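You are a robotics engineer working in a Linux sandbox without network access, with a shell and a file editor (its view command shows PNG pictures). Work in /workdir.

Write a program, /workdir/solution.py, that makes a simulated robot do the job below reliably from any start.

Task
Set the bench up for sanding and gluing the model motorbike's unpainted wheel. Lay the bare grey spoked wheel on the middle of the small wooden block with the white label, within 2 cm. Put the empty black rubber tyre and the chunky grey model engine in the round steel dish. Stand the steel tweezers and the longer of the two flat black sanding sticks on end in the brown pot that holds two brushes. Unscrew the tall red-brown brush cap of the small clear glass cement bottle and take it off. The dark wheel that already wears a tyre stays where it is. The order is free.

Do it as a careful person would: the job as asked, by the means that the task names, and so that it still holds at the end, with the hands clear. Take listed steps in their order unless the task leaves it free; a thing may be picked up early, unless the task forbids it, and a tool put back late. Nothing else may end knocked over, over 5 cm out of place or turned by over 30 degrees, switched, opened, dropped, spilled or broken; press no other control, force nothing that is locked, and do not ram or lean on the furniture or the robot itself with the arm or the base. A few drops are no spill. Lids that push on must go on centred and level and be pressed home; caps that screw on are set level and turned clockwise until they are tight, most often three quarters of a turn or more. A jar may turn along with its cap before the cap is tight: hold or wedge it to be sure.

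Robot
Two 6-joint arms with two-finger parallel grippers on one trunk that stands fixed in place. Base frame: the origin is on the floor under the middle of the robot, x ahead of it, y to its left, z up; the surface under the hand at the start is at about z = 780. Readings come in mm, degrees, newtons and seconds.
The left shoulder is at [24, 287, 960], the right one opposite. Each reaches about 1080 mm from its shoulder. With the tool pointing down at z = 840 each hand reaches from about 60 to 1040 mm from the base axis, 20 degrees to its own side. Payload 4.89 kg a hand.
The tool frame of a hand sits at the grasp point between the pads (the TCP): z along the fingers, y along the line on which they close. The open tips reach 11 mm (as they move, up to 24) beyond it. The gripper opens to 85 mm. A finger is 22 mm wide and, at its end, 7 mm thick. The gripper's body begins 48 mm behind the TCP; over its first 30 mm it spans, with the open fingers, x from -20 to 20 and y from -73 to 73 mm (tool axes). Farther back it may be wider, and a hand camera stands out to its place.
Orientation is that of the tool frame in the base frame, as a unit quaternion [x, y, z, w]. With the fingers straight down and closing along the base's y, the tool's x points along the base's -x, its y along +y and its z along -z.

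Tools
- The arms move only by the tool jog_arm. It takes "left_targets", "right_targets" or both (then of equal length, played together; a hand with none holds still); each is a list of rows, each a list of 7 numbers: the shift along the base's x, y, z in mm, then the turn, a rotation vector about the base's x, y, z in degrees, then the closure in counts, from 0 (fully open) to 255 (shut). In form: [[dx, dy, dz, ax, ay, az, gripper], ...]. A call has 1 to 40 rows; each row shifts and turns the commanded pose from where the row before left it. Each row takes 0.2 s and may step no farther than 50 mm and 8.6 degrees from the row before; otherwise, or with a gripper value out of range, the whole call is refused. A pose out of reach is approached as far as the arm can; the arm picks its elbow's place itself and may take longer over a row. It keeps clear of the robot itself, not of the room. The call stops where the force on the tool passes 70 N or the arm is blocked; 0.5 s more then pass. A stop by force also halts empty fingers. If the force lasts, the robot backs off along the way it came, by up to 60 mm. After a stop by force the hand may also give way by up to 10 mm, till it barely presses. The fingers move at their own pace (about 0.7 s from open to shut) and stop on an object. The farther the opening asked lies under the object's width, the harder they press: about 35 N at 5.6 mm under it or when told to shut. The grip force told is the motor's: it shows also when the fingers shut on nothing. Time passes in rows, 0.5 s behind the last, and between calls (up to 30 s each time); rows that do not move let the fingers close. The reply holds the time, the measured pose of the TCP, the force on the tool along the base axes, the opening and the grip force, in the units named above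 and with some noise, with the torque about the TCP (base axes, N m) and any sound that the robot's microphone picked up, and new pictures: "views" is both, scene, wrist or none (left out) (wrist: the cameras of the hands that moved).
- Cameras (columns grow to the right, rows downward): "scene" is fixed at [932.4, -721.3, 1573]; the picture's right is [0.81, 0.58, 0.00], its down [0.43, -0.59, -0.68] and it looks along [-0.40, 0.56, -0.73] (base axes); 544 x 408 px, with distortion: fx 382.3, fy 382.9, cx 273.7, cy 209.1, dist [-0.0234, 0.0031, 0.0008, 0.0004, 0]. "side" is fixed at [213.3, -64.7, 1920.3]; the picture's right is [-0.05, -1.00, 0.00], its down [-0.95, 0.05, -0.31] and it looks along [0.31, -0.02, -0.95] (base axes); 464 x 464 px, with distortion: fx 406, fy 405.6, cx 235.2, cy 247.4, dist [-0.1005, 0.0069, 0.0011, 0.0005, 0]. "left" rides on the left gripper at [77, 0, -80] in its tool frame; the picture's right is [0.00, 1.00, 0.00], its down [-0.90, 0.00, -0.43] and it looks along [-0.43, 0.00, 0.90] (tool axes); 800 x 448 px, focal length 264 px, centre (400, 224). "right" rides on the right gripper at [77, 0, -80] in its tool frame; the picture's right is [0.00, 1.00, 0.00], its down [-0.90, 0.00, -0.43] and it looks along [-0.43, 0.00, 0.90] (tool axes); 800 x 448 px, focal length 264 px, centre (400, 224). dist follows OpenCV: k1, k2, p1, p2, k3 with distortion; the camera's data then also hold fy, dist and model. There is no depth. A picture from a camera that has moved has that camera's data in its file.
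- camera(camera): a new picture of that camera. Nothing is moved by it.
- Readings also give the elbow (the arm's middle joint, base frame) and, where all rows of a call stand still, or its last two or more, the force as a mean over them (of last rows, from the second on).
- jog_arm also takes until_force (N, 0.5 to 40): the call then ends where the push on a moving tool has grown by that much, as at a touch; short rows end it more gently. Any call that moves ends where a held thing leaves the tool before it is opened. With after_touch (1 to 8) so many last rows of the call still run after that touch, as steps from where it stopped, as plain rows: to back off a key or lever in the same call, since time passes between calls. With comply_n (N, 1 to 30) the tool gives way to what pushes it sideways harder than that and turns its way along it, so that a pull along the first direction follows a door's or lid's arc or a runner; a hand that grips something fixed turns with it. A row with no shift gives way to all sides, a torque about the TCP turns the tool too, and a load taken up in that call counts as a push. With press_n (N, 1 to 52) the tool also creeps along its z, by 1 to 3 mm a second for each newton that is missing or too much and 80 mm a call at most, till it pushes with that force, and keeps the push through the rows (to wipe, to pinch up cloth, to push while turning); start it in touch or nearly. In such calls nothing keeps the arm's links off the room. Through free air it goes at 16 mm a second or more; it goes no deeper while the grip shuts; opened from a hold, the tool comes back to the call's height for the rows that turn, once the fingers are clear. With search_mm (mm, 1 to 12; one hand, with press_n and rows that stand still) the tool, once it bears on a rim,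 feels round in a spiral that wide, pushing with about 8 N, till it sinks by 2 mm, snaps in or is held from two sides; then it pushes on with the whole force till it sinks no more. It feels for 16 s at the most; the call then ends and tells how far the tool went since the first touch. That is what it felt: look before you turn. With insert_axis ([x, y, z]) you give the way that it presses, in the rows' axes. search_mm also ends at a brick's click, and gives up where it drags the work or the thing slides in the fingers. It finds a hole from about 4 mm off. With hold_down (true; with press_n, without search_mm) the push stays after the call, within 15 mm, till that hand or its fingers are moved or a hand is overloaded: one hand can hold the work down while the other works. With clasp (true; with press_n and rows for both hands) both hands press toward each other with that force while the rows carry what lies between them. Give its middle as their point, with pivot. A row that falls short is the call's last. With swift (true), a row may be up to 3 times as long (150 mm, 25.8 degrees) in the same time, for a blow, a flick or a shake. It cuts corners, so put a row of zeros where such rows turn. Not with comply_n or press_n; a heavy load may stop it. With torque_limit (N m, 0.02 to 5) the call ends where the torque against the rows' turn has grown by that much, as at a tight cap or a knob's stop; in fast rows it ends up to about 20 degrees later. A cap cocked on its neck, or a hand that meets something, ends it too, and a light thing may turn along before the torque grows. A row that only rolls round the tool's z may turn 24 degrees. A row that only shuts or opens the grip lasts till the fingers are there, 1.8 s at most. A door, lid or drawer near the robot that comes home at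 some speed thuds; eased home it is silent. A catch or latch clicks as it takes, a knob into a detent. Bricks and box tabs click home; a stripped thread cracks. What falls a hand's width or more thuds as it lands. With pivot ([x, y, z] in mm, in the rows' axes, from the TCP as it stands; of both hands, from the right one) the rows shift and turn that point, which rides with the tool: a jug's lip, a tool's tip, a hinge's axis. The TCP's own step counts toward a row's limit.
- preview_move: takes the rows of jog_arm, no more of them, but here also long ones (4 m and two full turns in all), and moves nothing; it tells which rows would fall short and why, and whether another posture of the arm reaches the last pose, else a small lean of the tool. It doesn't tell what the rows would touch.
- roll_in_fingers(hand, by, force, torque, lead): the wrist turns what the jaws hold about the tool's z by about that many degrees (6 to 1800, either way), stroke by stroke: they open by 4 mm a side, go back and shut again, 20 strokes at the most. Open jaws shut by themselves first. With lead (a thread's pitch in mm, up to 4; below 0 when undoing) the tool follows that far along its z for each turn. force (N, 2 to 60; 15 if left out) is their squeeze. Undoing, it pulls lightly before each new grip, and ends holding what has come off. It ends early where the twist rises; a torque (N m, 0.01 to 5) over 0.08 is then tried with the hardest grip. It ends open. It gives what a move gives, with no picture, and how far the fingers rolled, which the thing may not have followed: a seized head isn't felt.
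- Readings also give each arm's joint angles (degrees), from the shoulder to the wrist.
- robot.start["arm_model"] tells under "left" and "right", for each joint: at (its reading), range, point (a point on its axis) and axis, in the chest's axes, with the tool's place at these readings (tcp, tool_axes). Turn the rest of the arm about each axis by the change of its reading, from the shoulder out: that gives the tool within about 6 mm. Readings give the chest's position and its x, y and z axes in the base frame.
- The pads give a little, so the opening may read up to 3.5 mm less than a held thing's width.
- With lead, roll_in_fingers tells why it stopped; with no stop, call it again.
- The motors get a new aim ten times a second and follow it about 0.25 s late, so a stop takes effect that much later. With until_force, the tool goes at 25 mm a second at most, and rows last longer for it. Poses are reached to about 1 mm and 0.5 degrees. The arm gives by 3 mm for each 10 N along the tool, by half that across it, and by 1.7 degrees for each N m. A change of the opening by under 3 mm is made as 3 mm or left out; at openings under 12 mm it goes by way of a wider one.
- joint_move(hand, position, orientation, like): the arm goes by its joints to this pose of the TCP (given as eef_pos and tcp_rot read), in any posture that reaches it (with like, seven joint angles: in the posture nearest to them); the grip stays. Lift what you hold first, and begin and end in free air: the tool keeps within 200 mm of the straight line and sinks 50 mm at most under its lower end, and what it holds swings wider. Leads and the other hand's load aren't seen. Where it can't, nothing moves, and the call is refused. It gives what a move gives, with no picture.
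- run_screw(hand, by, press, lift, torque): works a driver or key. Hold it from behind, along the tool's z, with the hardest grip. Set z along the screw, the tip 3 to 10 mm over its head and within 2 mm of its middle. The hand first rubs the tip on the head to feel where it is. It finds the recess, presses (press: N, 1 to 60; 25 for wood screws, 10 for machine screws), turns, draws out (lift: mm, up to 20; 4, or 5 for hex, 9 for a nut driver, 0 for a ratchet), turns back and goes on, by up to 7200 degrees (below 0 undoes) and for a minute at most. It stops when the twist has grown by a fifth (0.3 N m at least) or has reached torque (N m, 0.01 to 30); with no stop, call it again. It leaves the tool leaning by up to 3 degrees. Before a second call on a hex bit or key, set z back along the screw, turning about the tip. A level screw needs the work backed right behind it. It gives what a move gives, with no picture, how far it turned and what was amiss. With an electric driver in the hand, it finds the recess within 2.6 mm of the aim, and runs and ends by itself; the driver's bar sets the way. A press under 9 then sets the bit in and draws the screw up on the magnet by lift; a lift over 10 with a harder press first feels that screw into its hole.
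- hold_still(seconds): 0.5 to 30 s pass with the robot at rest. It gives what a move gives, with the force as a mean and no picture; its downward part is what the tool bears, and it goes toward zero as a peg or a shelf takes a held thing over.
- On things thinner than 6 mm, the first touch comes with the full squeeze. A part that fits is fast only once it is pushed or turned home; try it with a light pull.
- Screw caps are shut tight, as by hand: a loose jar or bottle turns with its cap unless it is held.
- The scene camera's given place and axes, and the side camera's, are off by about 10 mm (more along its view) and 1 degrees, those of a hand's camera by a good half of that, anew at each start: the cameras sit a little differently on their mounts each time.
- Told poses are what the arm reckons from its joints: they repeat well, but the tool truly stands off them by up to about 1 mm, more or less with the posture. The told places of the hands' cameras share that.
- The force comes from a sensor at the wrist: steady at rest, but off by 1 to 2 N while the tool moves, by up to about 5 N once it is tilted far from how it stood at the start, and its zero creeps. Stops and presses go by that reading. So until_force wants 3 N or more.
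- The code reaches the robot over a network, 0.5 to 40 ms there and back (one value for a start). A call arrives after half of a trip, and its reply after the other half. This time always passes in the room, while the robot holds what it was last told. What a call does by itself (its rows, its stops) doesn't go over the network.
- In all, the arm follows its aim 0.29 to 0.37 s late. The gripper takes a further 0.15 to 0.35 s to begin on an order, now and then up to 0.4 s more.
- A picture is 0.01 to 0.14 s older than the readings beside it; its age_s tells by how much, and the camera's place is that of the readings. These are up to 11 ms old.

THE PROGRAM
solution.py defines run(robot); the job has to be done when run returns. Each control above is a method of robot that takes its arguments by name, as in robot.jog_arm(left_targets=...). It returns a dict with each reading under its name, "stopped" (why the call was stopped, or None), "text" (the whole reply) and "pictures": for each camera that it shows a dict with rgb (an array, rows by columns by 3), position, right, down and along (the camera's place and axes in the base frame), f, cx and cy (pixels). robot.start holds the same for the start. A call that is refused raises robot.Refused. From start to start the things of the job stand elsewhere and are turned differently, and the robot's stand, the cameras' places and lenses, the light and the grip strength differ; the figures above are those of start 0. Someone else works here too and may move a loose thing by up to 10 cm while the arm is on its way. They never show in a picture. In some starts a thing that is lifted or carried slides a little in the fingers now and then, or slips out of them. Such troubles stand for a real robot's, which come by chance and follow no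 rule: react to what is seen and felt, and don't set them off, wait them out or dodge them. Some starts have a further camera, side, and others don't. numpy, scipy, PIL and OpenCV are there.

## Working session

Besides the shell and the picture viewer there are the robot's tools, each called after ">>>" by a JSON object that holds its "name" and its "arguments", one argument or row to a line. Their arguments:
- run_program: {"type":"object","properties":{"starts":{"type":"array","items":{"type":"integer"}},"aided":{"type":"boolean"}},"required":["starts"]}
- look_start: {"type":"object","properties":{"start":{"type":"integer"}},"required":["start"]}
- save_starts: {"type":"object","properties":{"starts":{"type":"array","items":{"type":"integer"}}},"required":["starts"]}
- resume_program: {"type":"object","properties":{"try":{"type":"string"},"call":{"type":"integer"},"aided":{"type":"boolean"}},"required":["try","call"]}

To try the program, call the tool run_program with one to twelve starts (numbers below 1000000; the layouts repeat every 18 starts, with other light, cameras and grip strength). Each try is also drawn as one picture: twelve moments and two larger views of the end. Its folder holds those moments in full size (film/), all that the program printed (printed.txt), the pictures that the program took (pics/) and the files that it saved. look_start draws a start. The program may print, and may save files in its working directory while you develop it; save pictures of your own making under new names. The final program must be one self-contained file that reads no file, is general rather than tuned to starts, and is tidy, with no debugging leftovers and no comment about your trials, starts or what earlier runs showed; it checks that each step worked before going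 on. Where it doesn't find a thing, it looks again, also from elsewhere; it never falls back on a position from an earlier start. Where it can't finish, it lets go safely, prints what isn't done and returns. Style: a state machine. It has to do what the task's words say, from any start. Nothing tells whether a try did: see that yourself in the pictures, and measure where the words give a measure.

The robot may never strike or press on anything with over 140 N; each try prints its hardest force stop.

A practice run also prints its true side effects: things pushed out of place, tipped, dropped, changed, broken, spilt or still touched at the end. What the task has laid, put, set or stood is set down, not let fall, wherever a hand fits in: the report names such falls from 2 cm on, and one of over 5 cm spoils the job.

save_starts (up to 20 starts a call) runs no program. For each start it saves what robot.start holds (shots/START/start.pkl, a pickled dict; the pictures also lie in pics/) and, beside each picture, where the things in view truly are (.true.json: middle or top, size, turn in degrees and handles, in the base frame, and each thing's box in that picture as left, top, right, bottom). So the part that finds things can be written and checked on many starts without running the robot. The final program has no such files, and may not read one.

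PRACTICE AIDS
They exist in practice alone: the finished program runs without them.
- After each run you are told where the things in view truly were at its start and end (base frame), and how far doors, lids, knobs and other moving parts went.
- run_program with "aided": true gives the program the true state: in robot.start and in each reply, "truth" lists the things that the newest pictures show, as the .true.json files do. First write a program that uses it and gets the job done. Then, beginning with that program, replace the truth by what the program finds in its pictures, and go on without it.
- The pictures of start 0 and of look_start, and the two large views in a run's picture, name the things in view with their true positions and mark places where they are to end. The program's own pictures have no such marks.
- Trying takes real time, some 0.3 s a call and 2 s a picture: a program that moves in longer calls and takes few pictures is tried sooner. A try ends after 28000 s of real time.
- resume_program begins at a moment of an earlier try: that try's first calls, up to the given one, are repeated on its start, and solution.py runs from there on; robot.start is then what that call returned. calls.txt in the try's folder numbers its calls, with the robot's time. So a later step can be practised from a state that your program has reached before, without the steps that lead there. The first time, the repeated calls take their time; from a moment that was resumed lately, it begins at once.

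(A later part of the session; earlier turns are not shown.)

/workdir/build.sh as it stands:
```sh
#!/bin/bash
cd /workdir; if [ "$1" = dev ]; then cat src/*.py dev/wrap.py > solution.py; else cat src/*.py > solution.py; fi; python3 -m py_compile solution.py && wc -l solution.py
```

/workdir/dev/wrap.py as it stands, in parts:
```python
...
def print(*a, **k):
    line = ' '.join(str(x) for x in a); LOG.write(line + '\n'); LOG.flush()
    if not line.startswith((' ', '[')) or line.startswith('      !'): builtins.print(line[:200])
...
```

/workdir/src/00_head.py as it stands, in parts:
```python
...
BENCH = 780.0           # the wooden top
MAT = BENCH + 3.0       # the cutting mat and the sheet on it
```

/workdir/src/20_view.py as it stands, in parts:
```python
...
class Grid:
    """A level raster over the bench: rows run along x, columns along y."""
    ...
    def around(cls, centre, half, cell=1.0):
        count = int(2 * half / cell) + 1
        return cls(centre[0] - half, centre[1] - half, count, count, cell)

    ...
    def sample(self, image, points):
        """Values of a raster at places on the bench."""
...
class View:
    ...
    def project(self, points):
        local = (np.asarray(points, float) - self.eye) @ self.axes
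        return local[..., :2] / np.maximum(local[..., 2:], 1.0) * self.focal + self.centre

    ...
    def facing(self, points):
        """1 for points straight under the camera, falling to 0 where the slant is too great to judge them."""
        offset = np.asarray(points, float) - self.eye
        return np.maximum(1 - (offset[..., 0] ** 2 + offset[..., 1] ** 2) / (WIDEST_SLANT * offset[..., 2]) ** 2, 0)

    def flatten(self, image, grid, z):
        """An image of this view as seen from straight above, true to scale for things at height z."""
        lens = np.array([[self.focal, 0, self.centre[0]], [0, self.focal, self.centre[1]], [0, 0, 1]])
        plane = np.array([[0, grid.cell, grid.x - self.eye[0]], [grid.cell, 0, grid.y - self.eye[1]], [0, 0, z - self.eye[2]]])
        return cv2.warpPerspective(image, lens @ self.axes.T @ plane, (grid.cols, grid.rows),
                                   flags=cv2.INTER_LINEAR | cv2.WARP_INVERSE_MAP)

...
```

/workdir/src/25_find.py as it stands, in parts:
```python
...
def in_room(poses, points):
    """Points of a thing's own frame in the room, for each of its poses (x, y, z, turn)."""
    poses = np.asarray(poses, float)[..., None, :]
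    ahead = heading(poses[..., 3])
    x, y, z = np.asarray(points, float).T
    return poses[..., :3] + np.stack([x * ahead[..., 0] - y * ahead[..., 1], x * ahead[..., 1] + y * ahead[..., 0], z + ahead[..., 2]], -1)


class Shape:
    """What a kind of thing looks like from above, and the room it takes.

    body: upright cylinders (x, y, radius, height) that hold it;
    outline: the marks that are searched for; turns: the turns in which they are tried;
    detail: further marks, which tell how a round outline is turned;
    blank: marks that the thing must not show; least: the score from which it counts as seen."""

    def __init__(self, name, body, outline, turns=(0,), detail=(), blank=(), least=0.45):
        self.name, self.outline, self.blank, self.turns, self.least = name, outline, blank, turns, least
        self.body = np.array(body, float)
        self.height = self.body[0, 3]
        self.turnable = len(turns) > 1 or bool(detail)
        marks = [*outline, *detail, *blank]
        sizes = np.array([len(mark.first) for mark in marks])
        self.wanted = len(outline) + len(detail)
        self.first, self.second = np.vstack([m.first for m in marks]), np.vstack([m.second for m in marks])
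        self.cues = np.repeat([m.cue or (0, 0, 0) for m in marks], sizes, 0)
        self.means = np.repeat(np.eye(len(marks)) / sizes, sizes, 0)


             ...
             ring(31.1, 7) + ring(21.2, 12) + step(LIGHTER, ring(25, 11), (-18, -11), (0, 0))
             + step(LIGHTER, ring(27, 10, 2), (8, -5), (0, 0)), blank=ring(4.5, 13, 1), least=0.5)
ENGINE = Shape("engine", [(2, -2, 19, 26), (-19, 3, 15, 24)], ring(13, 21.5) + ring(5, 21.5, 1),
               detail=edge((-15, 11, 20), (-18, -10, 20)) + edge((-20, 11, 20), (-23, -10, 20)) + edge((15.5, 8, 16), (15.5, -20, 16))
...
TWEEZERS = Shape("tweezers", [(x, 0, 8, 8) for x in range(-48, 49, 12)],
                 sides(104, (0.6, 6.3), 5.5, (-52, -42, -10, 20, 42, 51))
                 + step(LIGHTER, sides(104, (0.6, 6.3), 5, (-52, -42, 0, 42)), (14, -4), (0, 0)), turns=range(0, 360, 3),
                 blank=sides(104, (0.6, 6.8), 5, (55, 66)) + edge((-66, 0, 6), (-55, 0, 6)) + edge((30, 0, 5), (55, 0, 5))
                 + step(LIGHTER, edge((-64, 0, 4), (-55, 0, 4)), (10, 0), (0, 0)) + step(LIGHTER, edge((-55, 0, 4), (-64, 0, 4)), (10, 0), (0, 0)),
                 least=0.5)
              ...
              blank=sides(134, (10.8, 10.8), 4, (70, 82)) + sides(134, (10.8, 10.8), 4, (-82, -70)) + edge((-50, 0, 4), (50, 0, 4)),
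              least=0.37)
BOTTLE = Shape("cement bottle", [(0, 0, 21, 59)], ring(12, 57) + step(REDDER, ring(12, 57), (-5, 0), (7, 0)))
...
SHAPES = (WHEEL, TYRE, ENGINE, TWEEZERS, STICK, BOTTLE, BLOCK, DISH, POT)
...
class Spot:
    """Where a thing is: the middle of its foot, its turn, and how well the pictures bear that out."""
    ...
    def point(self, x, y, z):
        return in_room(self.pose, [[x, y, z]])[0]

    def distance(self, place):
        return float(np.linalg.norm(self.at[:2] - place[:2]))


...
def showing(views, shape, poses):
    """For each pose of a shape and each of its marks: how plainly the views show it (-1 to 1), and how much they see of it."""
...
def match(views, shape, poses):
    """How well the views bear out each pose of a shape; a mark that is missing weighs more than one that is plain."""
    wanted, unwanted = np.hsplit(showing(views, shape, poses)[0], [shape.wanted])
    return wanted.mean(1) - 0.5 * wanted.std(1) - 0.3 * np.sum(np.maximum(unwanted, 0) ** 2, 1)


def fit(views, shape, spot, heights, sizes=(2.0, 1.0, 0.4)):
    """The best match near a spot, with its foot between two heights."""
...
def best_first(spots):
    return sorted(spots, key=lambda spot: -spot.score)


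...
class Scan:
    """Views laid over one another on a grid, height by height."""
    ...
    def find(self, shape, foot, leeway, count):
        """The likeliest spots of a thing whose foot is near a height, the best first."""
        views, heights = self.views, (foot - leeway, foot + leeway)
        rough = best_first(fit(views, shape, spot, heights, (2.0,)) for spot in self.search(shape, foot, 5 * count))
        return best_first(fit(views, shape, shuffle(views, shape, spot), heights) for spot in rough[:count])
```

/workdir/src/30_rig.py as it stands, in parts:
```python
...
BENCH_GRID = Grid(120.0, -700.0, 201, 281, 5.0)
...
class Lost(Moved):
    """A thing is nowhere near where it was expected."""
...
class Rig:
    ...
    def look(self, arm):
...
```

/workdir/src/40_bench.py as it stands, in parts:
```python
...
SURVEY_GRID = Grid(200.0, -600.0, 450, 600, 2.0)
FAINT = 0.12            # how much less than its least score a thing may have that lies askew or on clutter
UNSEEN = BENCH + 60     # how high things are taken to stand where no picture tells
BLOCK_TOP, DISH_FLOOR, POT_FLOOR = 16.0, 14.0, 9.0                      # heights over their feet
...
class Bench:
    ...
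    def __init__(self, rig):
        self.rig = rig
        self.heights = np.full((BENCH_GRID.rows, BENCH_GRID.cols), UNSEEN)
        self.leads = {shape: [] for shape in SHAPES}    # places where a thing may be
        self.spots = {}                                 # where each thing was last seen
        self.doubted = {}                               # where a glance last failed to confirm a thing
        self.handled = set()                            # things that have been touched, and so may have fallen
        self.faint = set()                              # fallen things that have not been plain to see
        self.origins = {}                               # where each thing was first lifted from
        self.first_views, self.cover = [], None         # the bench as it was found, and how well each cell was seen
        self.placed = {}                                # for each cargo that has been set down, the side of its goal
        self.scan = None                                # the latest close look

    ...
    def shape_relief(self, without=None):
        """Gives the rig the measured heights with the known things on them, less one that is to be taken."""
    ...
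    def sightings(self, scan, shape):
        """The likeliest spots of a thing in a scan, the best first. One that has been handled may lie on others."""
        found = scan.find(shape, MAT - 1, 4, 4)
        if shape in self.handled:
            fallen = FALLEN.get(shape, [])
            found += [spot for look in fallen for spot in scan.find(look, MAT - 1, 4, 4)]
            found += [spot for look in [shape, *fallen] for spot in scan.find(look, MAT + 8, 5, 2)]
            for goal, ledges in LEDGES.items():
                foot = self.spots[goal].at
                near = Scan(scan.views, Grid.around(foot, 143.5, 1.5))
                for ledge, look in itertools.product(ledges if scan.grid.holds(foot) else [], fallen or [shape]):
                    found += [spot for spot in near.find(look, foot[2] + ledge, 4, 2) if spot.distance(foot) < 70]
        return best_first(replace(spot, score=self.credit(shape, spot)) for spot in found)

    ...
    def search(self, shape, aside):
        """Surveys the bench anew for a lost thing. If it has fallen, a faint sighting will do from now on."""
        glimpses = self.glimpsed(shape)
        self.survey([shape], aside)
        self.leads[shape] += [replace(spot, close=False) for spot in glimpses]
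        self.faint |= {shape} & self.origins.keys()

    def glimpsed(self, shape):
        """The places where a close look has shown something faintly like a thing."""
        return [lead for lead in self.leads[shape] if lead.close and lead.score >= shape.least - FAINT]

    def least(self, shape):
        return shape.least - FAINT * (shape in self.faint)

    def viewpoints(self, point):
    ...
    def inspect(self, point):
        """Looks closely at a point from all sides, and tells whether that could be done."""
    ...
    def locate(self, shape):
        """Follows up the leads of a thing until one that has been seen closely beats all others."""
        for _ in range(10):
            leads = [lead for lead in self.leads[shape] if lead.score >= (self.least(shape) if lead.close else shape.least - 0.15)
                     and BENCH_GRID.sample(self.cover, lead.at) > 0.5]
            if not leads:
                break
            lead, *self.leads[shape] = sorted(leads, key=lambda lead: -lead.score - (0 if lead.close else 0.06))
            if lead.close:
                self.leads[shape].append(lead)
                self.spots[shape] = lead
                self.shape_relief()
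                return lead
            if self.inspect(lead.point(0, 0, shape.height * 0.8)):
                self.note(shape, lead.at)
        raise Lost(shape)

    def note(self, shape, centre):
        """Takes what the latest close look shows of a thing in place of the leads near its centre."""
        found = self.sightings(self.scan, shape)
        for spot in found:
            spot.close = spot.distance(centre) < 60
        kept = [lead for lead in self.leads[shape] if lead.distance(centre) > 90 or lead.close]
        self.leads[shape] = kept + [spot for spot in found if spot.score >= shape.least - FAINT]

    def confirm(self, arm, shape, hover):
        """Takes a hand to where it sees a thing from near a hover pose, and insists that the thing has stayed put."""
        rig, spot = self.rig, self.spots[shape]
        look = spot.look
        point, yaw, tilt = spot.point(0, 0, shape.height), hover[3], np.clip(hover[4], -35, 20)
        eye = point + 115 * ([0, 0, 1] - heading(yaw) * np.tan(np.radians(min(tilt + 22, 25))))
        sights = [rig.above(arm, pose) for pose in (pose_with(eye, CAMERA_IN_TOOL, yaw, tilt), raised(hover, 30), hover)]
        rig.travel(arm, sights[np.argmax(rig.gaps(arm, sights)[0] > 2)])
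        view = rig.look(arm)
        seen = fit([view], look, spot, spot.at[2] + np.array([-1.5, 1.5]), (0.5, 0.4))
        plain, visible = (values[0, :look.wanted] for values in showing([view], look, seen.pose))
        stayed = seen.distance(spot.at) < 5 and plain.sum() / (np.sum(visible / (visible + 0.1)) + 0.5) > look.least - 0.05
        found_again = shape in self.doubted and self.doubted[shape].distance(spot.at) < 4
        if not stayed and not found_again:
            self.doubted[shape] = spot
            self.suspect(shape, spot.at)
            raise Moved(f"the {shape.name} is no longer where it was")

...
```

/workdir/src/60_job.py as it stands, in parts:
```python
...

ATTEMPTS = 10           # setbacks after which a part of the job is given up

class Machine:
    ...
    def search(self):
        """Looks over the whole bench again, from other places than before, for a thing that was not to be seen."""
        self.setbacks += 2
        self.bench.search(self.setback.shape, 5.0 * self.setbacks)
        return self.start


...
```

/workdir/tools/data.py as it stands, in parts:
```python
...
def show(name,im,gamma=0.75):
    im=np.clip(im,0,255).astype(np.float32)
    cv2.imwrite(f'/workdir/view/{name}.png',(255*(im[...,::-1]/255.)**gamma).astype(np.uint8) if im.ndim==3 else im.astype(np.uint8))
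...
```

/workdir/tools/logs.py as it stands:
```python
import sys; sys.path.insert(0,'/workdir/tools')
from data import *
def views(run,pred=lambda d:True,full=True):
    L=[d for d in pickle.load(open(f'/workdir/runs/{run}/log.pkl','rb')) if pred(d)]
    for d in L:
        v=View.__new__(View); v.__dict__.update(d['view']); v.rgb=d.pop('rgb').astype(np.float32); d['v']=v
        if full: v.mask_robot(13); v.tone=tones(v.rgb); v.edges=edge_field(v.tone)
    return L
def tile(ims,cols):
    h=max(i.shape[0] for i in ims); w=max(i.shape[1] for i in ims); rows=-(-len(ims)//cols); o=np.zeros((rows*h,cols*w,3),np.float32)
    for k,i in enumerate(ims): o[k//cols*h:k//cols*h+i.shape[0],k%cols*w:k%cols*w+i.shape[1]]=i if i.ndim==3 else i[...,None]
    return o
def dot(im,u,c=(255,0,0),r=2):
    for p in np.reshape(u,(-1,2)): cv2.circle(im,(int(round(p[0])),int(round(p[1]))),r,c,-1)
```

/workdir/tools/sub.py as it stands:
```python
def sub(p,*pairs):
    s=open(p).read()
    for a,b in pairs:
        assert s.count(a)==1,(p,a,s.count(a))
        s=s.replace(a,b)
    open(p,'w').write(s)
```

```bash
cd /workdir; for r in 130 131; do echo == $r; sed -n '1,12p' runs/031_start$r/log.txt | cut -c1-200; sed -n '/start:tweezers/,/start:cap/p' runs/031_start$r/log.txt | grep -v "located brush\|recover:" | cut -c1-200; done
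```

```text
== 130
[0 t0 r0] survey:
      lamp [ 737.4  571.2 1166.5] true None mounts {'left': array([ 0.4,  0.3, -0.3,  5.8, -0.9, 10.7]), 'right': array([ 0. ,  0.4,  0. ,  3.3, -1.7,  9.6])}
      wheel: [656.  36.]0.61 [831. 105.]0.32 [841.  61.]0.27 [763. 169.]0.26 
      tyre: [786. 272.]0.79 [831. 392.]0.37 [834. 396.]0.36 [ 602. -122.]0.24 
      engine: [759. 175.]0.47 [ 903. -112.]0.38 [ 834. -353.]0.35 [784. 258.]0.26 
      tweezers: [615. 173.]0.67 [1037. -261.]0.49 [602. 174.]0.46 [349. 316.]0.45 
      sanding stick: [ 800. -150.]0.53 [ 801. -170.]0.29 [1016.   85.]0.29 [592. 368.]0.26 
      cement bottle: [828. -38.]0.60 [ 803. -326.]0.38 [993. -98.]0.20 [870. -94.]0.19 
      wooden block: [293. 312.]0.80 [270. 411.]0.30 [ 883. -244.]0.26 [920. -56.]0.20 
      steel dish: [329.  46.]0.65 [ 968. -219.]0.20 [791. 347.]0.17 [917.  11.]0.16 
      brush pot: [ 310. -110.]0.48 [774. 326.]0.13 [622. 376.]0.11 [300. -37.]0.10 
[67 t88 r174] start:wheel
[226 t274 r641] start:tweezers
      look brush pot at [ 309.9 -109.6]: [ 310. -109.]0.54c [322.  26.]0.20
      look tweezers at [615.4 172.5]: [349. 316.]0.45 [614. 172.]0.78c
      located tweezers [614.5 172.5 784.7] 178 s 0.78 
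      grasp left [658.  171.1 813.   -1.9 -30. ]
[250 t295 r685] approach:tweezers
approach: the tweezers is no longer where it was
[256 t305 r698] start:tweezers
      look tweezers at [614.5 172.5]: [744. 172.]0.50 [614. 302.]0.50 [484. 172.]0.50 [614.  42.]0.50 [349. 316.]0.45 [615. 172.]0.76c
      located tweezers [615.4 172.3 784.1] 178 s 0.76 
      grasp left [659.  171.  812.4  -1.7 -30. ]
[268 t312 r717] approach:tweezers
[274 t321 r731] take:tweezers
      feel 9.7 at [658.4 171.8 810.3  -1.8 -30. ]
      squeeze 3.5 40.5
[278 t327 r761] carry:tweezers
      seat [ 298.5 -106.3  888.3 -143.3   51.8] off [-21.5  -4.5   9. ] m 3.9
[283 t335 r786] set_down:tweezers
      feel 6.1 at [ 298.  -107.1  885.4 -143.6   51.9]
[286 t344 r807] check_place:tweezers
      look brush pot at [ 310.1 -109.2]: [ 440. -109.]0.29 [310.  21.]0.29 [ 180. -109.]0.29 [ 310. -239.]0.29 [ 310. -109.]0.51c [320.  27.]0.19
      in_place tweezers True [-13. -32.   6.]0.28
[298 t353 r843] start:sanding stick
      look sanding stick at [ 800.4 -149.8]: [1016.   85.]0.29 [592. 368.]0.26 [ 800. -150.]0.57c
      located sanding stick [ 799.8 -150.3  782.6] -154 s 0.57 
      grasp left [ 753.4 -172.8  810.1 -154.1  -30. ]
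[312 t386 r894] approach:sanding stick
[320 t403 r922] take:sanding stick
      feel 10.7 at [ 753.4 -170.9  808.8 -154.1  -30. ]
      squeeze 21.8 18.0
[326 t412 r937] carry:sanding stick
      seat [ 364.9  -92.1  905.  -155.1   65.4] off [21.9  1.9  9. ] m 6.0
      droop -4.0
      seat [ 365.   -92.1  903.3 -155.1   69.4] off [21.9  1.9  9. ] m 4.6
[337 t423 r965] set_down:sanding stick
      feel 11.0 at [ 363.8  -93.6  905.1 -155.1   69.3]
[340 t432 r981] check_place:sanding stick
      look brush pot at [ 309.9 -109.4]: [ 440. -109.]0.29 [310.  21.]0.29 [ 180. -109.]0.29 [ 310. -239.]0.29 [ 310. -110.]0.42c [319.  28.]0.19 [334.  24.]0.19
      in_place sanding stick True [ 17. -56.   0.]0.16
[352 t442 r1017] start:cap
== 131
[0 t0 r0] survey:
      lamp [ 733.9  517.3 1165.4] true None mounts {'left': array([-0. , -0.1,  0. , -9.8,  6.1,  3.4]), 'right': array([  0.1,  -0.3,   0.4,   4.3,  -0.1, -20.8])}
      wheel: [779.  76.]0.58 [836. 348.]0.31 [841.  10.]0.26 [965.  55.]0.23 
      tyre: [784. 221.]0.78 [833. 343.]0.40 [721. 308.]0.25 [832.  54.]0.25 
      engine: [665. 127.]0.50 [ 835. -404.]0.33 [ 877. -162.]0.26 [952. 101.]0.23 
      tweezers: [688. 290.]0.53 [437. 384.]0.51 [1039. -314.]0.50 [417. 470.]0.49 
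      sanding stick: [ 802. -202.]0.46 [590. 320.]0.30 [ 803. -221.]0.30 [ 244. -439.]0.27 
      cement bottle: [828. -88.]0.59 [ 807. -374.]0.53 [ 999. -141.]0.23 [1096.   44.]0.19 
      wooden block: [469. 446.]0.80 [512. 540.]0.27 [ 884. -295.]0.24 [918.  57.]0.24 
      steel dish: [350.  36.]0.64 [ 971. -265.]0.21 [ 954. -265.]0.21 [789. 302.]0.18 
      brush pot: [ 408. -108.]0.51 [ 933. -245.]0.13 [797. 288.]0.13 [773. 287.]0.12 
[67 t85 r172] start:wheel
[230 t280 r633] start:tweezers
      look brush pot at [ 408. -108.]: [ 407. -107.]0.52c [352.  17.]0.21 [ 549. -244.]0.18
      look tweezers at [688.4 290. ]: [437. 384.]0.51 [417. 470.]0.49
      look tweezers at [437.4 383.6]: [419. 475.]0.44 [415. 458.]0.43 [435. 382.]0.41c
      look tweezers at [419.1 474.8]: [412. 453.]0.48c [429. 487.]0.45c [574. 609.]0.40
start: the tweezers is not to be seen
[278 t323 r729] survey:tweezers
      lamp [ 733.9  517.3 1165.4] true None mounts {'left': array([-0. , -0.1,  0. , -9.8,  6.1,  3.4]), 'right': array([  0.1,  -0.3,   0.4,   4.3,  -0.1, -20.8])}
      tweezers: [687. 289.]0.56 [437. 384.]0.55 [722. -13.]0.52 [722. -12.]0.51 
[334 t400 r907] start:tweezers
      look tweezers at [686.9 289.3]: [437. 384.]0.55 [722. -13.]0.52 [722. -12.]0.51 [412. 453.]0.48 [429. 487.]0.45
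      look tweezers at [436.9 383.6]: [722. -13.]0.52 [722. -12.]0.51 [429. 487.]0.45 [419. 476.]0.47 [412. 452.]0.42 [435. 383.]0.40c
      look tweezers at [721.6 -12.5]: [419. 476.]0.47 [429. 487.]0.45 [412. 452.]0.42 [722. -11.]0.60c [734.  -8.]0.45c [854.  42.]0.42 [847.  59.]0.41
      located tweezers [722.1 -10.5 784.1] -155 s 0.60 
      grasp left [761.5   8.2 812.4  25.4 -30. ]
[372 t464 r1015] approach:tweezers
[378 t474 r1028] take:tweezers
      feel 9.4 at [759.8   9.2 809.9  25.  -29.6]
      squeeze 3.6 34.6
[382 t480 r1050] carry:tweezers
      seat [ 418.4 -104.1  887.4  -36.7   51.8] off [21.5 -4.5  9. ] m 5.4
[387 t486 r1066] set_down:tweezers
      feel 5.1 at [ 417.8 -104.4  883.5  -36.7   51.7]
[390 t496 r1085] check_place:tweezers
      look brush pot at [ 406.7 -107. ]: [ 537. -107.]0.29 [407.  23.]0.29 [ 277. -107.]0.29 [ 407. -237.]0.29 [ 549. -244.]0.18 [ 406. -106.]0.52c [352.  18.]0.23 [ 551. -169.]0.18
      in_place tweezers True [162.  73.  -2.]0.33
[402 t503 r1110] start:sanding stick
      look sanding stick at [ 802.  -202.2]: [590. 320.]0.30 [ 244. -439.]0.27 [ 803. -202.]0.58c [ 728. -281.]0.29
      located sanding stick [ 803.1 -202.1  782.6] -154 s 0.58 
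      grasp left [ 756.8 -224.6  810.1 -154.1  -30. ]
[416 t528 r1149] approach:sanding stick
approach: the sanding stick is no longer where it was
[424 t546 r1175] start:sanding stick
      look sanding stick at [ 803.1 -202.1]: [ 933. -202.]0.37 [803. -72.]0.37 [ 673. -202.]0.37 [ 803. -332.]0.37 [590. 320.]0.30 [ 244. -439.]0.27 [ 803. -202.]0.54c [ 802. -223.]0.25c
      located sanding stick [ 802.7 -202.1  782. ] -154 s 0.54 
      grasp left [ 753.1 -225.9  808.6 -154.3  -40. ]
[438 t561 r1202] approach:sanding stick
[446 t578 r1221] take:sanding stick
      feel 10.5 at [ 753.9 -226.3  807.4 -154.4  -40.3]
      squeeze 21.7 20.4
[452 t587 r1232] carry:sanding stick
      seat [351.1 -88.1 908.2 -17.9  55.4] off [-20.9   6.8   9. ] m 8.0
      droop -2.0
[463 t600 r1254] set_down:sanding stick
      feel 8.0 at [351.4 -87.2 907.2 -17.8  55.5]
[466 t609 r1263] check_place:sanding stick
      look brush pot at [ 406.3 -105.9]: [ 536. -106.]0.29 [406.  24.]0.29 [ 276. -106.]0.29 [ 406. -236.]0.29 [ 551. -169.]0.18 [ 549. -244.]0.18 [ 406. -106.]0.50c [352.  18.]0.24 [ 551. -249.]0.21
      in_place sanding stick True [ 91. 138.   2.]0.33
[478 t617 r1286] start:cap
```

```bash
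cd /workdir && cat > dev/t_131.py <<'E'
import sys,os; sys.path.insert(0,'/workdir/tools')
from logs import *
np.set_printoptions(suppress=True,linewidth=220,precision=2)
run='031_start131'
L=views(run,lambda d:d['tag']=='survey:' and abs(d['pose'][4])<60); V=[d['v'] for d in L]
sc=Scan(V,SURVEY_GRID)
S=sc.search(TWEEZERS,MAT-1,60)
true=np.array([722,-11,784.])
for k,s in enumerate(S):
    if s.distance(true)<25: print('rank',k,s.at,s.turn, fit(V,TWEEZERS,s,(778,786),(2.0,)).score)
print([ (f.at.round(),round(f.score,2)) for f in sc.find(TWEEZERS,MAT-1,4,10)])
f=fit(V,TWEEZERS,Spot(true,-155),(778,786)); print(f.at,f.turn,f.score,showing(V,TWEEZERS,f.pose)[0])
ims=[]
for v in V:
    if v.facing(true)>0.4:
        g=Grid.around(true,80,0.6); ims.append(v.flatten(v.rgb,g,788))
for r,lo,hi in (('031_start130',250,256),('031_start131',416,424)):
    for d in views(r,lambda d:lo<=d['call']<=hi): 
        ims2=d['v'].rgb; show('b' if r.endswith('0') else 'c',ims2)
show('a',tile(ims,4))
E
python3 dev/t_131.py; cat dev/t_find.py
```

```text
rank 2 [734.  -4. 782.] 213.0 0.41176949154216685
rank 4 [722. -14. 782.] 207.0 0.46981174039760876
rank 26 [702. -22. 782.] 210.0 0.3329886773479113
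[(array([ 724., -436.,  781.]), 0.55), (array([688., 290., 779.]), 0.53), (array([437., 384., 778.]), 0.51), (array([722., -13., 780.]), 0.51), (array([723., -13., 780.]), 0.51), (array([1039., -314.,  783.]), 0.5), (array([417., 470., 786.]), 0.49), (array([ 729., -346.,  778.]), 0.48), (array([ 721., -422.,  782.]), 0.46), (array([ 759., -142.,  779.]), 0.42)]
[722.67 -12.45 780.1 ] -153.39999999999998 0.5131784138495762 [[ 0.45  0.54  0.76  0.53  0.84  0.47  0.55  0.53  0.58  0.29  0.95  0.99  0.8   0.93  0.98  0.6   0.26 -0.02 -0.    0.34  0.05 -0.03]]
import sys,os; os.environ['OMP_NUM_THREADS']=os.environ['OPENBLAS_NUM_THREADS']='1'; sys.path.insert(0,'tools')
from data import *
import multiprocessing as mp
cv2.setNumThreads(1)
mode=sys.argv[1]; only=[a for a in sys.argv[2:] if a!='-v']
shapes=[sh for sh in SHAPES if not only or any(o in sh.name for o in only)]
def one(run):
    V,M=loadc(run,['survey'] if mode=='survey' else [NAMES[s.name] for s in shapes]); T=truthof(run); t0=time.time(); out={}
    if mode=='survey': sc=Scan(V['survey'],Grid(130,-600,480,600,2.0))
    for sh in shapes:
        c,yaw=true_at(T,sh); n=NAMES[sh.name]
        if mode=='close':
            if n not in V: continue
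            sc=Scan(V[n],Grid.around(c,143.5,1.5))
        foot=780 if sh in (BLOCK,DISH,POT) else 782
        C=sc.search(sh,foot,100); F=sc.find(sh,foot,4,4); rank=([np.linalg.norm(f.at[:2]-c)<14 for f in C]+[True]).index(True); G=fit(sc.views,sh,Spot(np.array([*c,783]),yaw),(778,786))
        ok=[np.linalg.norm(f.at[:2]-c)<14 for f in F]
        tr=max([f for f,o in zip(F,ok) if o],key=lambda f:f.score,default=None); fa=max([f for f,o in zip(F,ok) if not o],key=lambda f:f.score,default=Spot(np.zeros(3),0))
        b=np.array(T['glass cement bottle']['centre'][:2]); d=lambda f:(f.at[:2]-c)@np.array([heading(yaw)[:2],heading(yaw+90)[:2]]).T
        out[sh.name]=([tr.score,fa.score,np.linalg.norm(tr.at[:2]-c),tr.at[2],rank] if tr else [np.nan,fa.score]+[np.nan]*3,
          f"{run[9:]:>2} "+(f"rank {rank} {tr.score:.2f} d {d(tr).round(1)} z {tr.at[2]:.1f} a {wrap(tr.turn-yaw) if sh.turnable else 0:.1f}" if tr else f'MISSED {rank}')+f" G {G.score:.2f} {d(G).round(1)}"+f" | {fa.score:.2f} {(fa.at[:2]-b).round()}",
          showing(sc.views,sh,tr.pose)[0][0] if tr else None)
    return out,time.time()-t0
with mp.Pool(2) as p: res=p.map(one,RUNS,1)
print('time',np.mean([r[1] for r in res]).round(1))
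for sh in shapes:
    rs=[r[0][sh.name] for r in res if sh.name in r[0]]; v=np.array([r[0] for r in rs])
    print(f"{sh.name:14} true {np.nanmin(v[:,0]):.2f}..{np.nanmax(v[:,0]):.2f} false {v[:,1].max():.2f} gap {np.nanmin(v[:,0]-v[:,1]):.2f} err {np.nanmean(v[:,2]):.1f}/{np.nanmax(v[:,2]):.1f} z {np.nanmean(v[:,3]):.1f} rank {np.nanmax(v[:,4])} missed {np.isnan(v[:,0]).sum()}")
    if '-v' in sys.argv:
        print('\n'.join(r[1] for r in rs)); m=np.array([r[2] for r in rs if r[2] is not None]); np.set_printoptions(linewidth=200); print(' mean',m.mean(0).round(2)); print(' min ',m.min(0).round(2))
```

View /workdir/view/a.png

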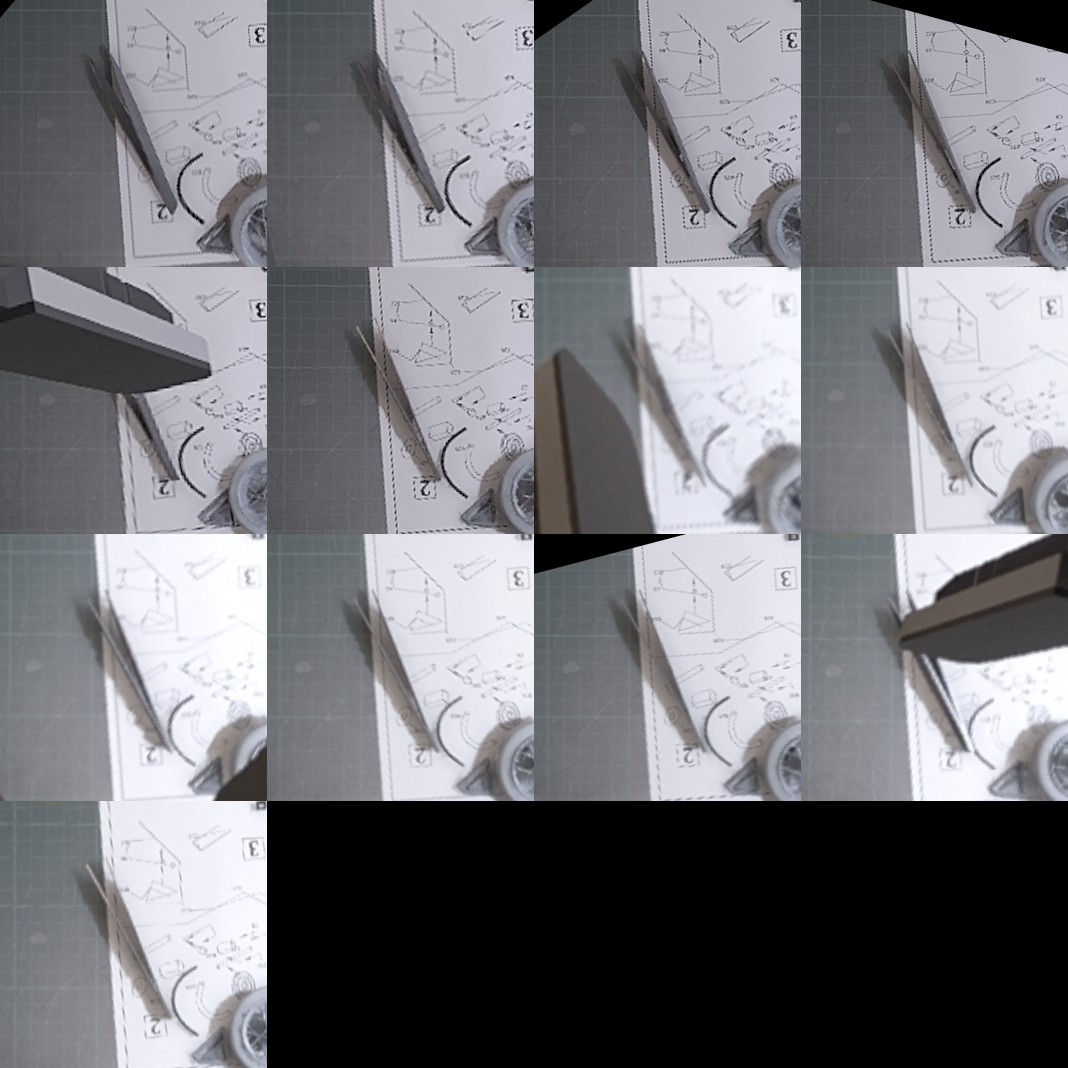

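```bash
cd /workdir && cat > dev/t_conf.py <<'E'
import sys,os,re,glob; sys.path.insert(0,'/workdir/tools')
from logs import *
np.set_printoptions(suppress=True,linewidth=220,precision=2)
SH={s.name:s for s in SHAPES}; ims=[]
for run in sys.argv[1:]:
    lines=open(f'runs/{run}/log.txt').read().split('\n'); last={}; todo=[]
    for l in lines:
        m=re.match(r'\s+located (.*?) \[(.*?)\] (-?\d+) s',l)
        if m: last[m[1]]=Spot(np.array(m[2].split(),float),float(m[3]))
        m=re.match(r'\[(\d+) .*\] (approach):(.*)',l)
        if m: todo.append((int(m[1]),m[3],last[m[3]]))
    L=views(run,lambda d:d['tag'].startswith('approach'))
    for call,name,spot in todo:
        d=next((d for d in L if d['call']>call),None); view=d['v']; look=SH[name]; out=''
        for hs in (0,1.5,4):
            seen = fit([view], look, spot, spot.at[2] + np.array([-hs, hs]), (0.5, 0.4))
            plain, visible = (values[0, :look.wanted] for values in showing([view], look, seen.pose))
            sc=plain.sum() / (np.sum(visible / (visible + 0.1)) + 0.5)
            out+=f" | {seen.distance(spot.at):.1f} {sc:.2f}"
            if hs==1.5: bad=sc<look.least-0.05 or seen.distance(spot.at)>5
        print(run,name,out,'BAD' if bad else '', np.mean(visible>0.1).round(2))
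        if bad:
            im=view.rgb.copy(); dot(im,view.project(in_room(spot.pose,look.first)),r=0); ims.append(im)
if ims: show('a',tile(ims,1),1.3)
E
python3 dev/t_conf.py 029_start124 029_start125 031_start130 031_start131 031_start132
```

```text
029_start124 wheel  | 0.5 0.66 | 0.5 0.66 | 0.5 0.66  1.0
029_start124 engine  | 1.5 0.71 | 1.5 0.71 | 1.5 0.71  1.0
029_start124 tyre  | 0.5 0.86 | 0.5 0.87 | 0.0 0.86  1.0
029_start124 tweezers  | 0.0 0.82 | 0.0 0.82 | 0.0 0.82  0.88
029_start124 sanding stick  | 2.4 0.58 | 2.1 0.60 | 2.1 0.60  1.0
029_start125 wheel  | 1.1 0.70 | 1.1 0.72 | 1.1 0.72  1.0
029_start125 engine  | 1.8 0.52 | 1.8 0.52 | 1.8 0.55  1.0
029_start125 tyre  | 0.5 0.94 | 0.5 0.94 | 0.5 0.94  1.0
029_start125 tweezers  | 0.6 0.57 | 0.6 0.57 | 0.6 0.57  0.88
029_start125 sanding stick  | 0.5 0.74 | 0.5 0.77 | 0.5 0.77  1.0
031_start130 wheel  | 0.4 0.73 | 0.5 0.76 | 0.5 0.76  1.0
031_start130 engine  | 0.5 0.59 | 0.5 0.65 | 0.5 0.66  1.0
031_start130 tyre  | 1.0 0.90 | 0.9 0.92 | 0.9 0.92  1.0
031_start130 tweezers  | 5.5 0.78 | 5.4 0.78 | 4.3 0.78 BAD 0.88
031_start130 tweezers  | 5.5 0.79 | 5.9 0.79 | 5.9 0.79 BAD 0.88
031_start130 sanding stick  | 0.5 0.61 | 0.5 0.62 | 0.5 0.62  0.94
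031_start131 wheel  | 0.7 0.71 | 0.4 0.74 | 0.4 0.74  1.0
031_start131 engine  | 3.8 0.71 | 3.3 0.71 | 3.0 0.71  1.0
031_start131 tyre  | 0.7 0.92 | 0.7 0.92 | 0.7 0.92  1.0
031_start131 tweezers  | 3.8 0.78 | 3.8 0.78 | 3.8 0.78  0.88
031_start131 sanding stick  | 1.2 0.22 | 1.3 0.24 | 1.3 0.24 BAD 0.76
031_start131 sanding stick  | 2.6 0.61 | 2.8 0.65 | 2.8 0.65  0.76
031_start132 wheel  | 0.0 0.68 | 0.0 0.69 | 0.0 0.69  1.0
031_start132 engine  | 2.1 0.61 | 2.6 0.62 | 2.6 0.62  1.0
031_start132 tyre  | 2.3 0.83 | 1.9 0.84 | 1.7 0.84  1.0
031_start132 tweezers  | 0.5 0.81 | 0.5 0.81 | 0.5 0.81  0.88
031_start132 sanding stick  | 0.8 0.71 | 0.8 0.75 | 0.8 0.75  0.94
```

View /workdir/view/a.png

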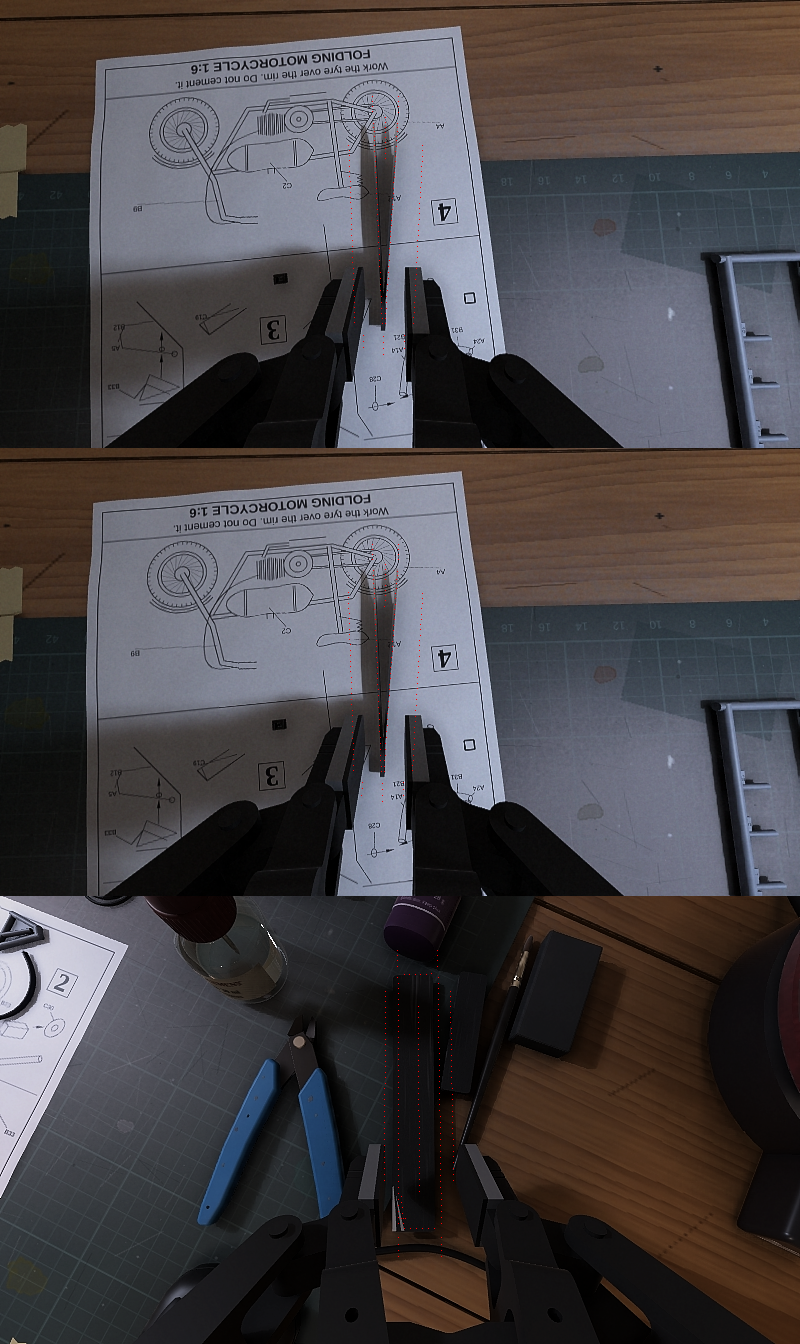

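```bash
cd /workdir && python3 - <<'E'
import re,glob,numpy as np,collections
R=collections.defaultdict(list)
for f in sorted(glob.glob('runs/0[23]*/log.txt')):
    L=open(f).read().split('\n')
    for name in ['wheel','tyre','engine','tweezers','sanding stick','cement bottle','wooden block','steel dish','brush pot']:
        s=next((l for l in L if l.startswith('      '+name+': ')),None); loc=next((l for l in L if l.startswith('      located '+name+' [')),None)
        if not s or not loc: continue
        leads=[(np.array(a.split(),float),float(b)) for a,b in re.findall(r'\[([-\d. ]+)\](-?\d\.\d\d)',s)]
        m=re.search(r'\[(.*?)\] (-?\d+) s (\S+)',loc); p=np.array(m[1].split(),float)[:2]
        rank=next((k for k,(q,_) in enumerate(leads) if np.linalg.norm(q-p)<15),9)
        R[name].append((rank,leads[rank][1] if rank<9 else np.nan,float(m[3])))
for n,v in R.items():
    v=np.array(v); print(n,len(v),'ranks',collections.Counter(v[:,0].astype(int).tolist()),'survey min',np.sort(v[:,1])[:4],'close min',np.sort(v[:,2])[:5])
E
```

```text
wheel 18 ranks Counter({0: 18}) survey min [0.53 0.54 0.55 0.55] close min [0.53 0.55 0.55 0.58 0.58]
tyre 27 ranks Counter({0: 27}) survey min [0.63 0.64 0.64 0.65] close min [0.79 0.8  0.8  0.8  0.82]
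engine 27 ranks Counter({0: 23, 1: 4}) survey min [0.42 0.42 0.42 0.42] close min [0.49 0.49 0.5  0.51 0.54]
tweezers 24 ranks Counter({0: 23, 9: 1}) survey min [0.53 0.54 0.58 0.62] close min [0.53 0.58 0.59 0.6  0.62]
sanding stick 24 ranks Counter({0: 22, 1: 2}) survey min [0.45 0.45 0.45 0.45] close min [0.5  0.52 0.52 0.52 0.52]
cement bottle 18 ranks Counter({0: 16, 9: 1, 1: 1}) survey min [0.52 0.52 0.52 0.54] close min [0.6  0.61 0.62 0.62 0.62]
wooden block 18 ranks Counter({0: 18}) survey min [0.57 0.69 0.74 0.75] close min [0.78 0.78 0.79 0.8  0.81]
steel dish 27 ranks Counter({0: 27}) survey min [0.58 0.59 0.61 0.61] close min [0.65 0.65 0.65 0.65 0.66]
brush pot 24 ranks Counter({0: 24}) survey min [0.41 0.44 0.45 0.45] close min [0.44 0.49 0.5  0.52 0.52]
```

```bash
cd /workdir && python3 - <<'E'
import sys; sys.path.insert(0,'tools')
from sub import sub
sub('src/25_find.py',
('''    blank: marks that the thing must not show; least: the score from which it counts as seen."""

    def __init__(self, name, body, outline, turns=(0,), detail=(), blank=(), least=0.45):
        self.name, self.outline, self.blank, self.turns, self.least = name, outline, blank, turns, least
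''','''    blank: marks that the thing must not show; least: the score from which it counts as seen;
    fade: how much less it may score in poor light or on clutter."""

    def __init__(self, name, body, outline, turns=(0,), detail=(), blank=(), least=0.45, fade=0.05):
        self.name, self.outline, self.blank, self.turns = name, outline, blank, turns
        self.least, self.faint = least, least - fade
'''),
('''                 least=0.5)
FLAT''','''                 least=0.5, fade=0.11)
FLAT'''),
('''              least=0.37)''','''              least=0.37, fade=0.1)'''))
sub('src/40_bench.py',
('''FAINT = 0.12            # how much less than its least score a thing may have that lies askew or on clutter
''',''),
('''        self.faint = set()                              # fallen things that have not been plain to see
''','''        self.sought = set()                             # things that have not been plain to see
'''),
('''        found = scan.find(shape, MAT - 1, 4, 4)
''','''        found = scan.find(shape, MAT - 1, 4, 8)
'''),
('''        """Surveys the bench anew for a lost thing. If it has fallen, a faint sighting will do from now on."""
''','''        """Surveys the bench anew for a lost thing. From now on a faint sighting will do, if there is no better one."""
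'''),
('''        self.faint |= {shape} & self.origins.keys()
''','''        self.sought.add(shape)
'''),
('''lead.close and lead.score >= shape.least - FAINT]

    def least(self, shape):
        return shape.least - FAINT * (shape in self.faint)
''','''lead.close and lead.score >= shape.faint]
'''),
('''        for _ in range(10):
            leads = [lead for lead in self.leads[shape] if lead.score >= (self.least(shape) if lead.close else shape.least - 0.15)
''','''        least = shape.faint if shape in self.sought else shape.least
        for _ in range(14):
            leads = [lead for lead in self.leads[shape] if lead.score >= (least if lead.close else shape.least - 0.15)
'''),
('''if spot.score >= shape.least - FAINT]''','''if spot.score >= shape.faint - 0.03]'''),
('seen.distance(spot.at) < 5 and','seen.distance(spot.at) < 6.5 and'))
sub('src/60_job.py',('ATTEMPTS = 10 ','ATTEMPTS = 12 '))
E
./build.sh dev; sed -n '/def locate/,/def confirm/p' src/40_bench.py
```

```text
1982 solution.py
    def locate(self, shape):
        """Follows up the leads of a thing until one that has been seen closely beats all others."""
        least = shape.faint if shape in self.sought else shape.least
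        for _ in range(14):
            leads = [lead for lead in self.leads[shape] if lead.score >= (least if lead.close else shape.least - 0.15)
                     and BENCH_GRID.sample(self.cover, lead.at) > 0.5]
            if not leads:
                break
            lead, *self.leads[shape] = sorted(leads, key=lambda lead: -lead.score - (0 if lead.close else 0.06))
            if lead.close:
                self.leads[shape].append(lead)
                self.spots[shape] = lead
                self.shape_relief()
                return lead
            if self.inspect(lead.point(0, 0, shape.height * 0.8)):
                self.note(shape, lead.at)
        raise Lost(shape)

    def note(self, shape, centre):
        """Takes what the latest close look shows of a thing in place of the leads near its centre."""
        found = self.sightings(self.scan, shape)
        for spot in found:
            spot.close = spot.distance(centre) < 60
        kept = [lead for lead in self.leads[shape] if lead.distance(centre) > 90 or lead.close]
        self.leads[shape] = kept + [spot for spot in found if spot.score >= shape.faint - 0.03]

    def confirm(self, arm, shape, hover):
```

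```bash
cd /workdir && python3 - <<'E'
import sys,re; sys.path.insert(0,'tools')
s=open('src/40_bench.py').read()
a=s.index('    def locate(self, shape):'); b=s.index('    def note(self, shape, centre):')
s=s[:a]+'''    def locate(self, shape):
        """Follows up the leads of a thing until one that has been seen closely beats all others."""
        least, visited = shape.faint if shape in self.sought else shape.least, []
        while True:
            leads = best_first(lead for lead in self.leads[shape] if BENCH_GRID.sample(self.cover, lead.at) > 0.5)
            seen = [lead for lead in leads if lead.close]
            hints = [lead for lead in leads if not lead.close and lead.score >= shape.least - 0.15
                     and len(visited) < MOST_LOOKS and all(lead.distance(place) > 60 for place in visited)]
            self.leads[shape] = seen + hints
            if seen and seen[0].score >= max(least, hints[0].score + 0.06 if hints else 0):
                self.spots[shape] = seen[0]
                self.shape_relief()
                return seen[0]
            if not hints:
                raise Lost(shape)
            visited.append(hints[0].at)
            if self.inspect(hints[0].point(0, 0, shape.height * 0.8)):
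                self.note(shape, hints[0].at)

'''+s[b:]
s=s.replace('''UNSEEN = BENCH + 60 ''','''MOST_LOOKS = 14         # close looks after which the search for a thing starts afresh
UNSEEN = BENCH + 60 ''')
open('src/40_bench.py','w').write(s)
E
./build.sh dev
```

```text
1984 solution.py
```

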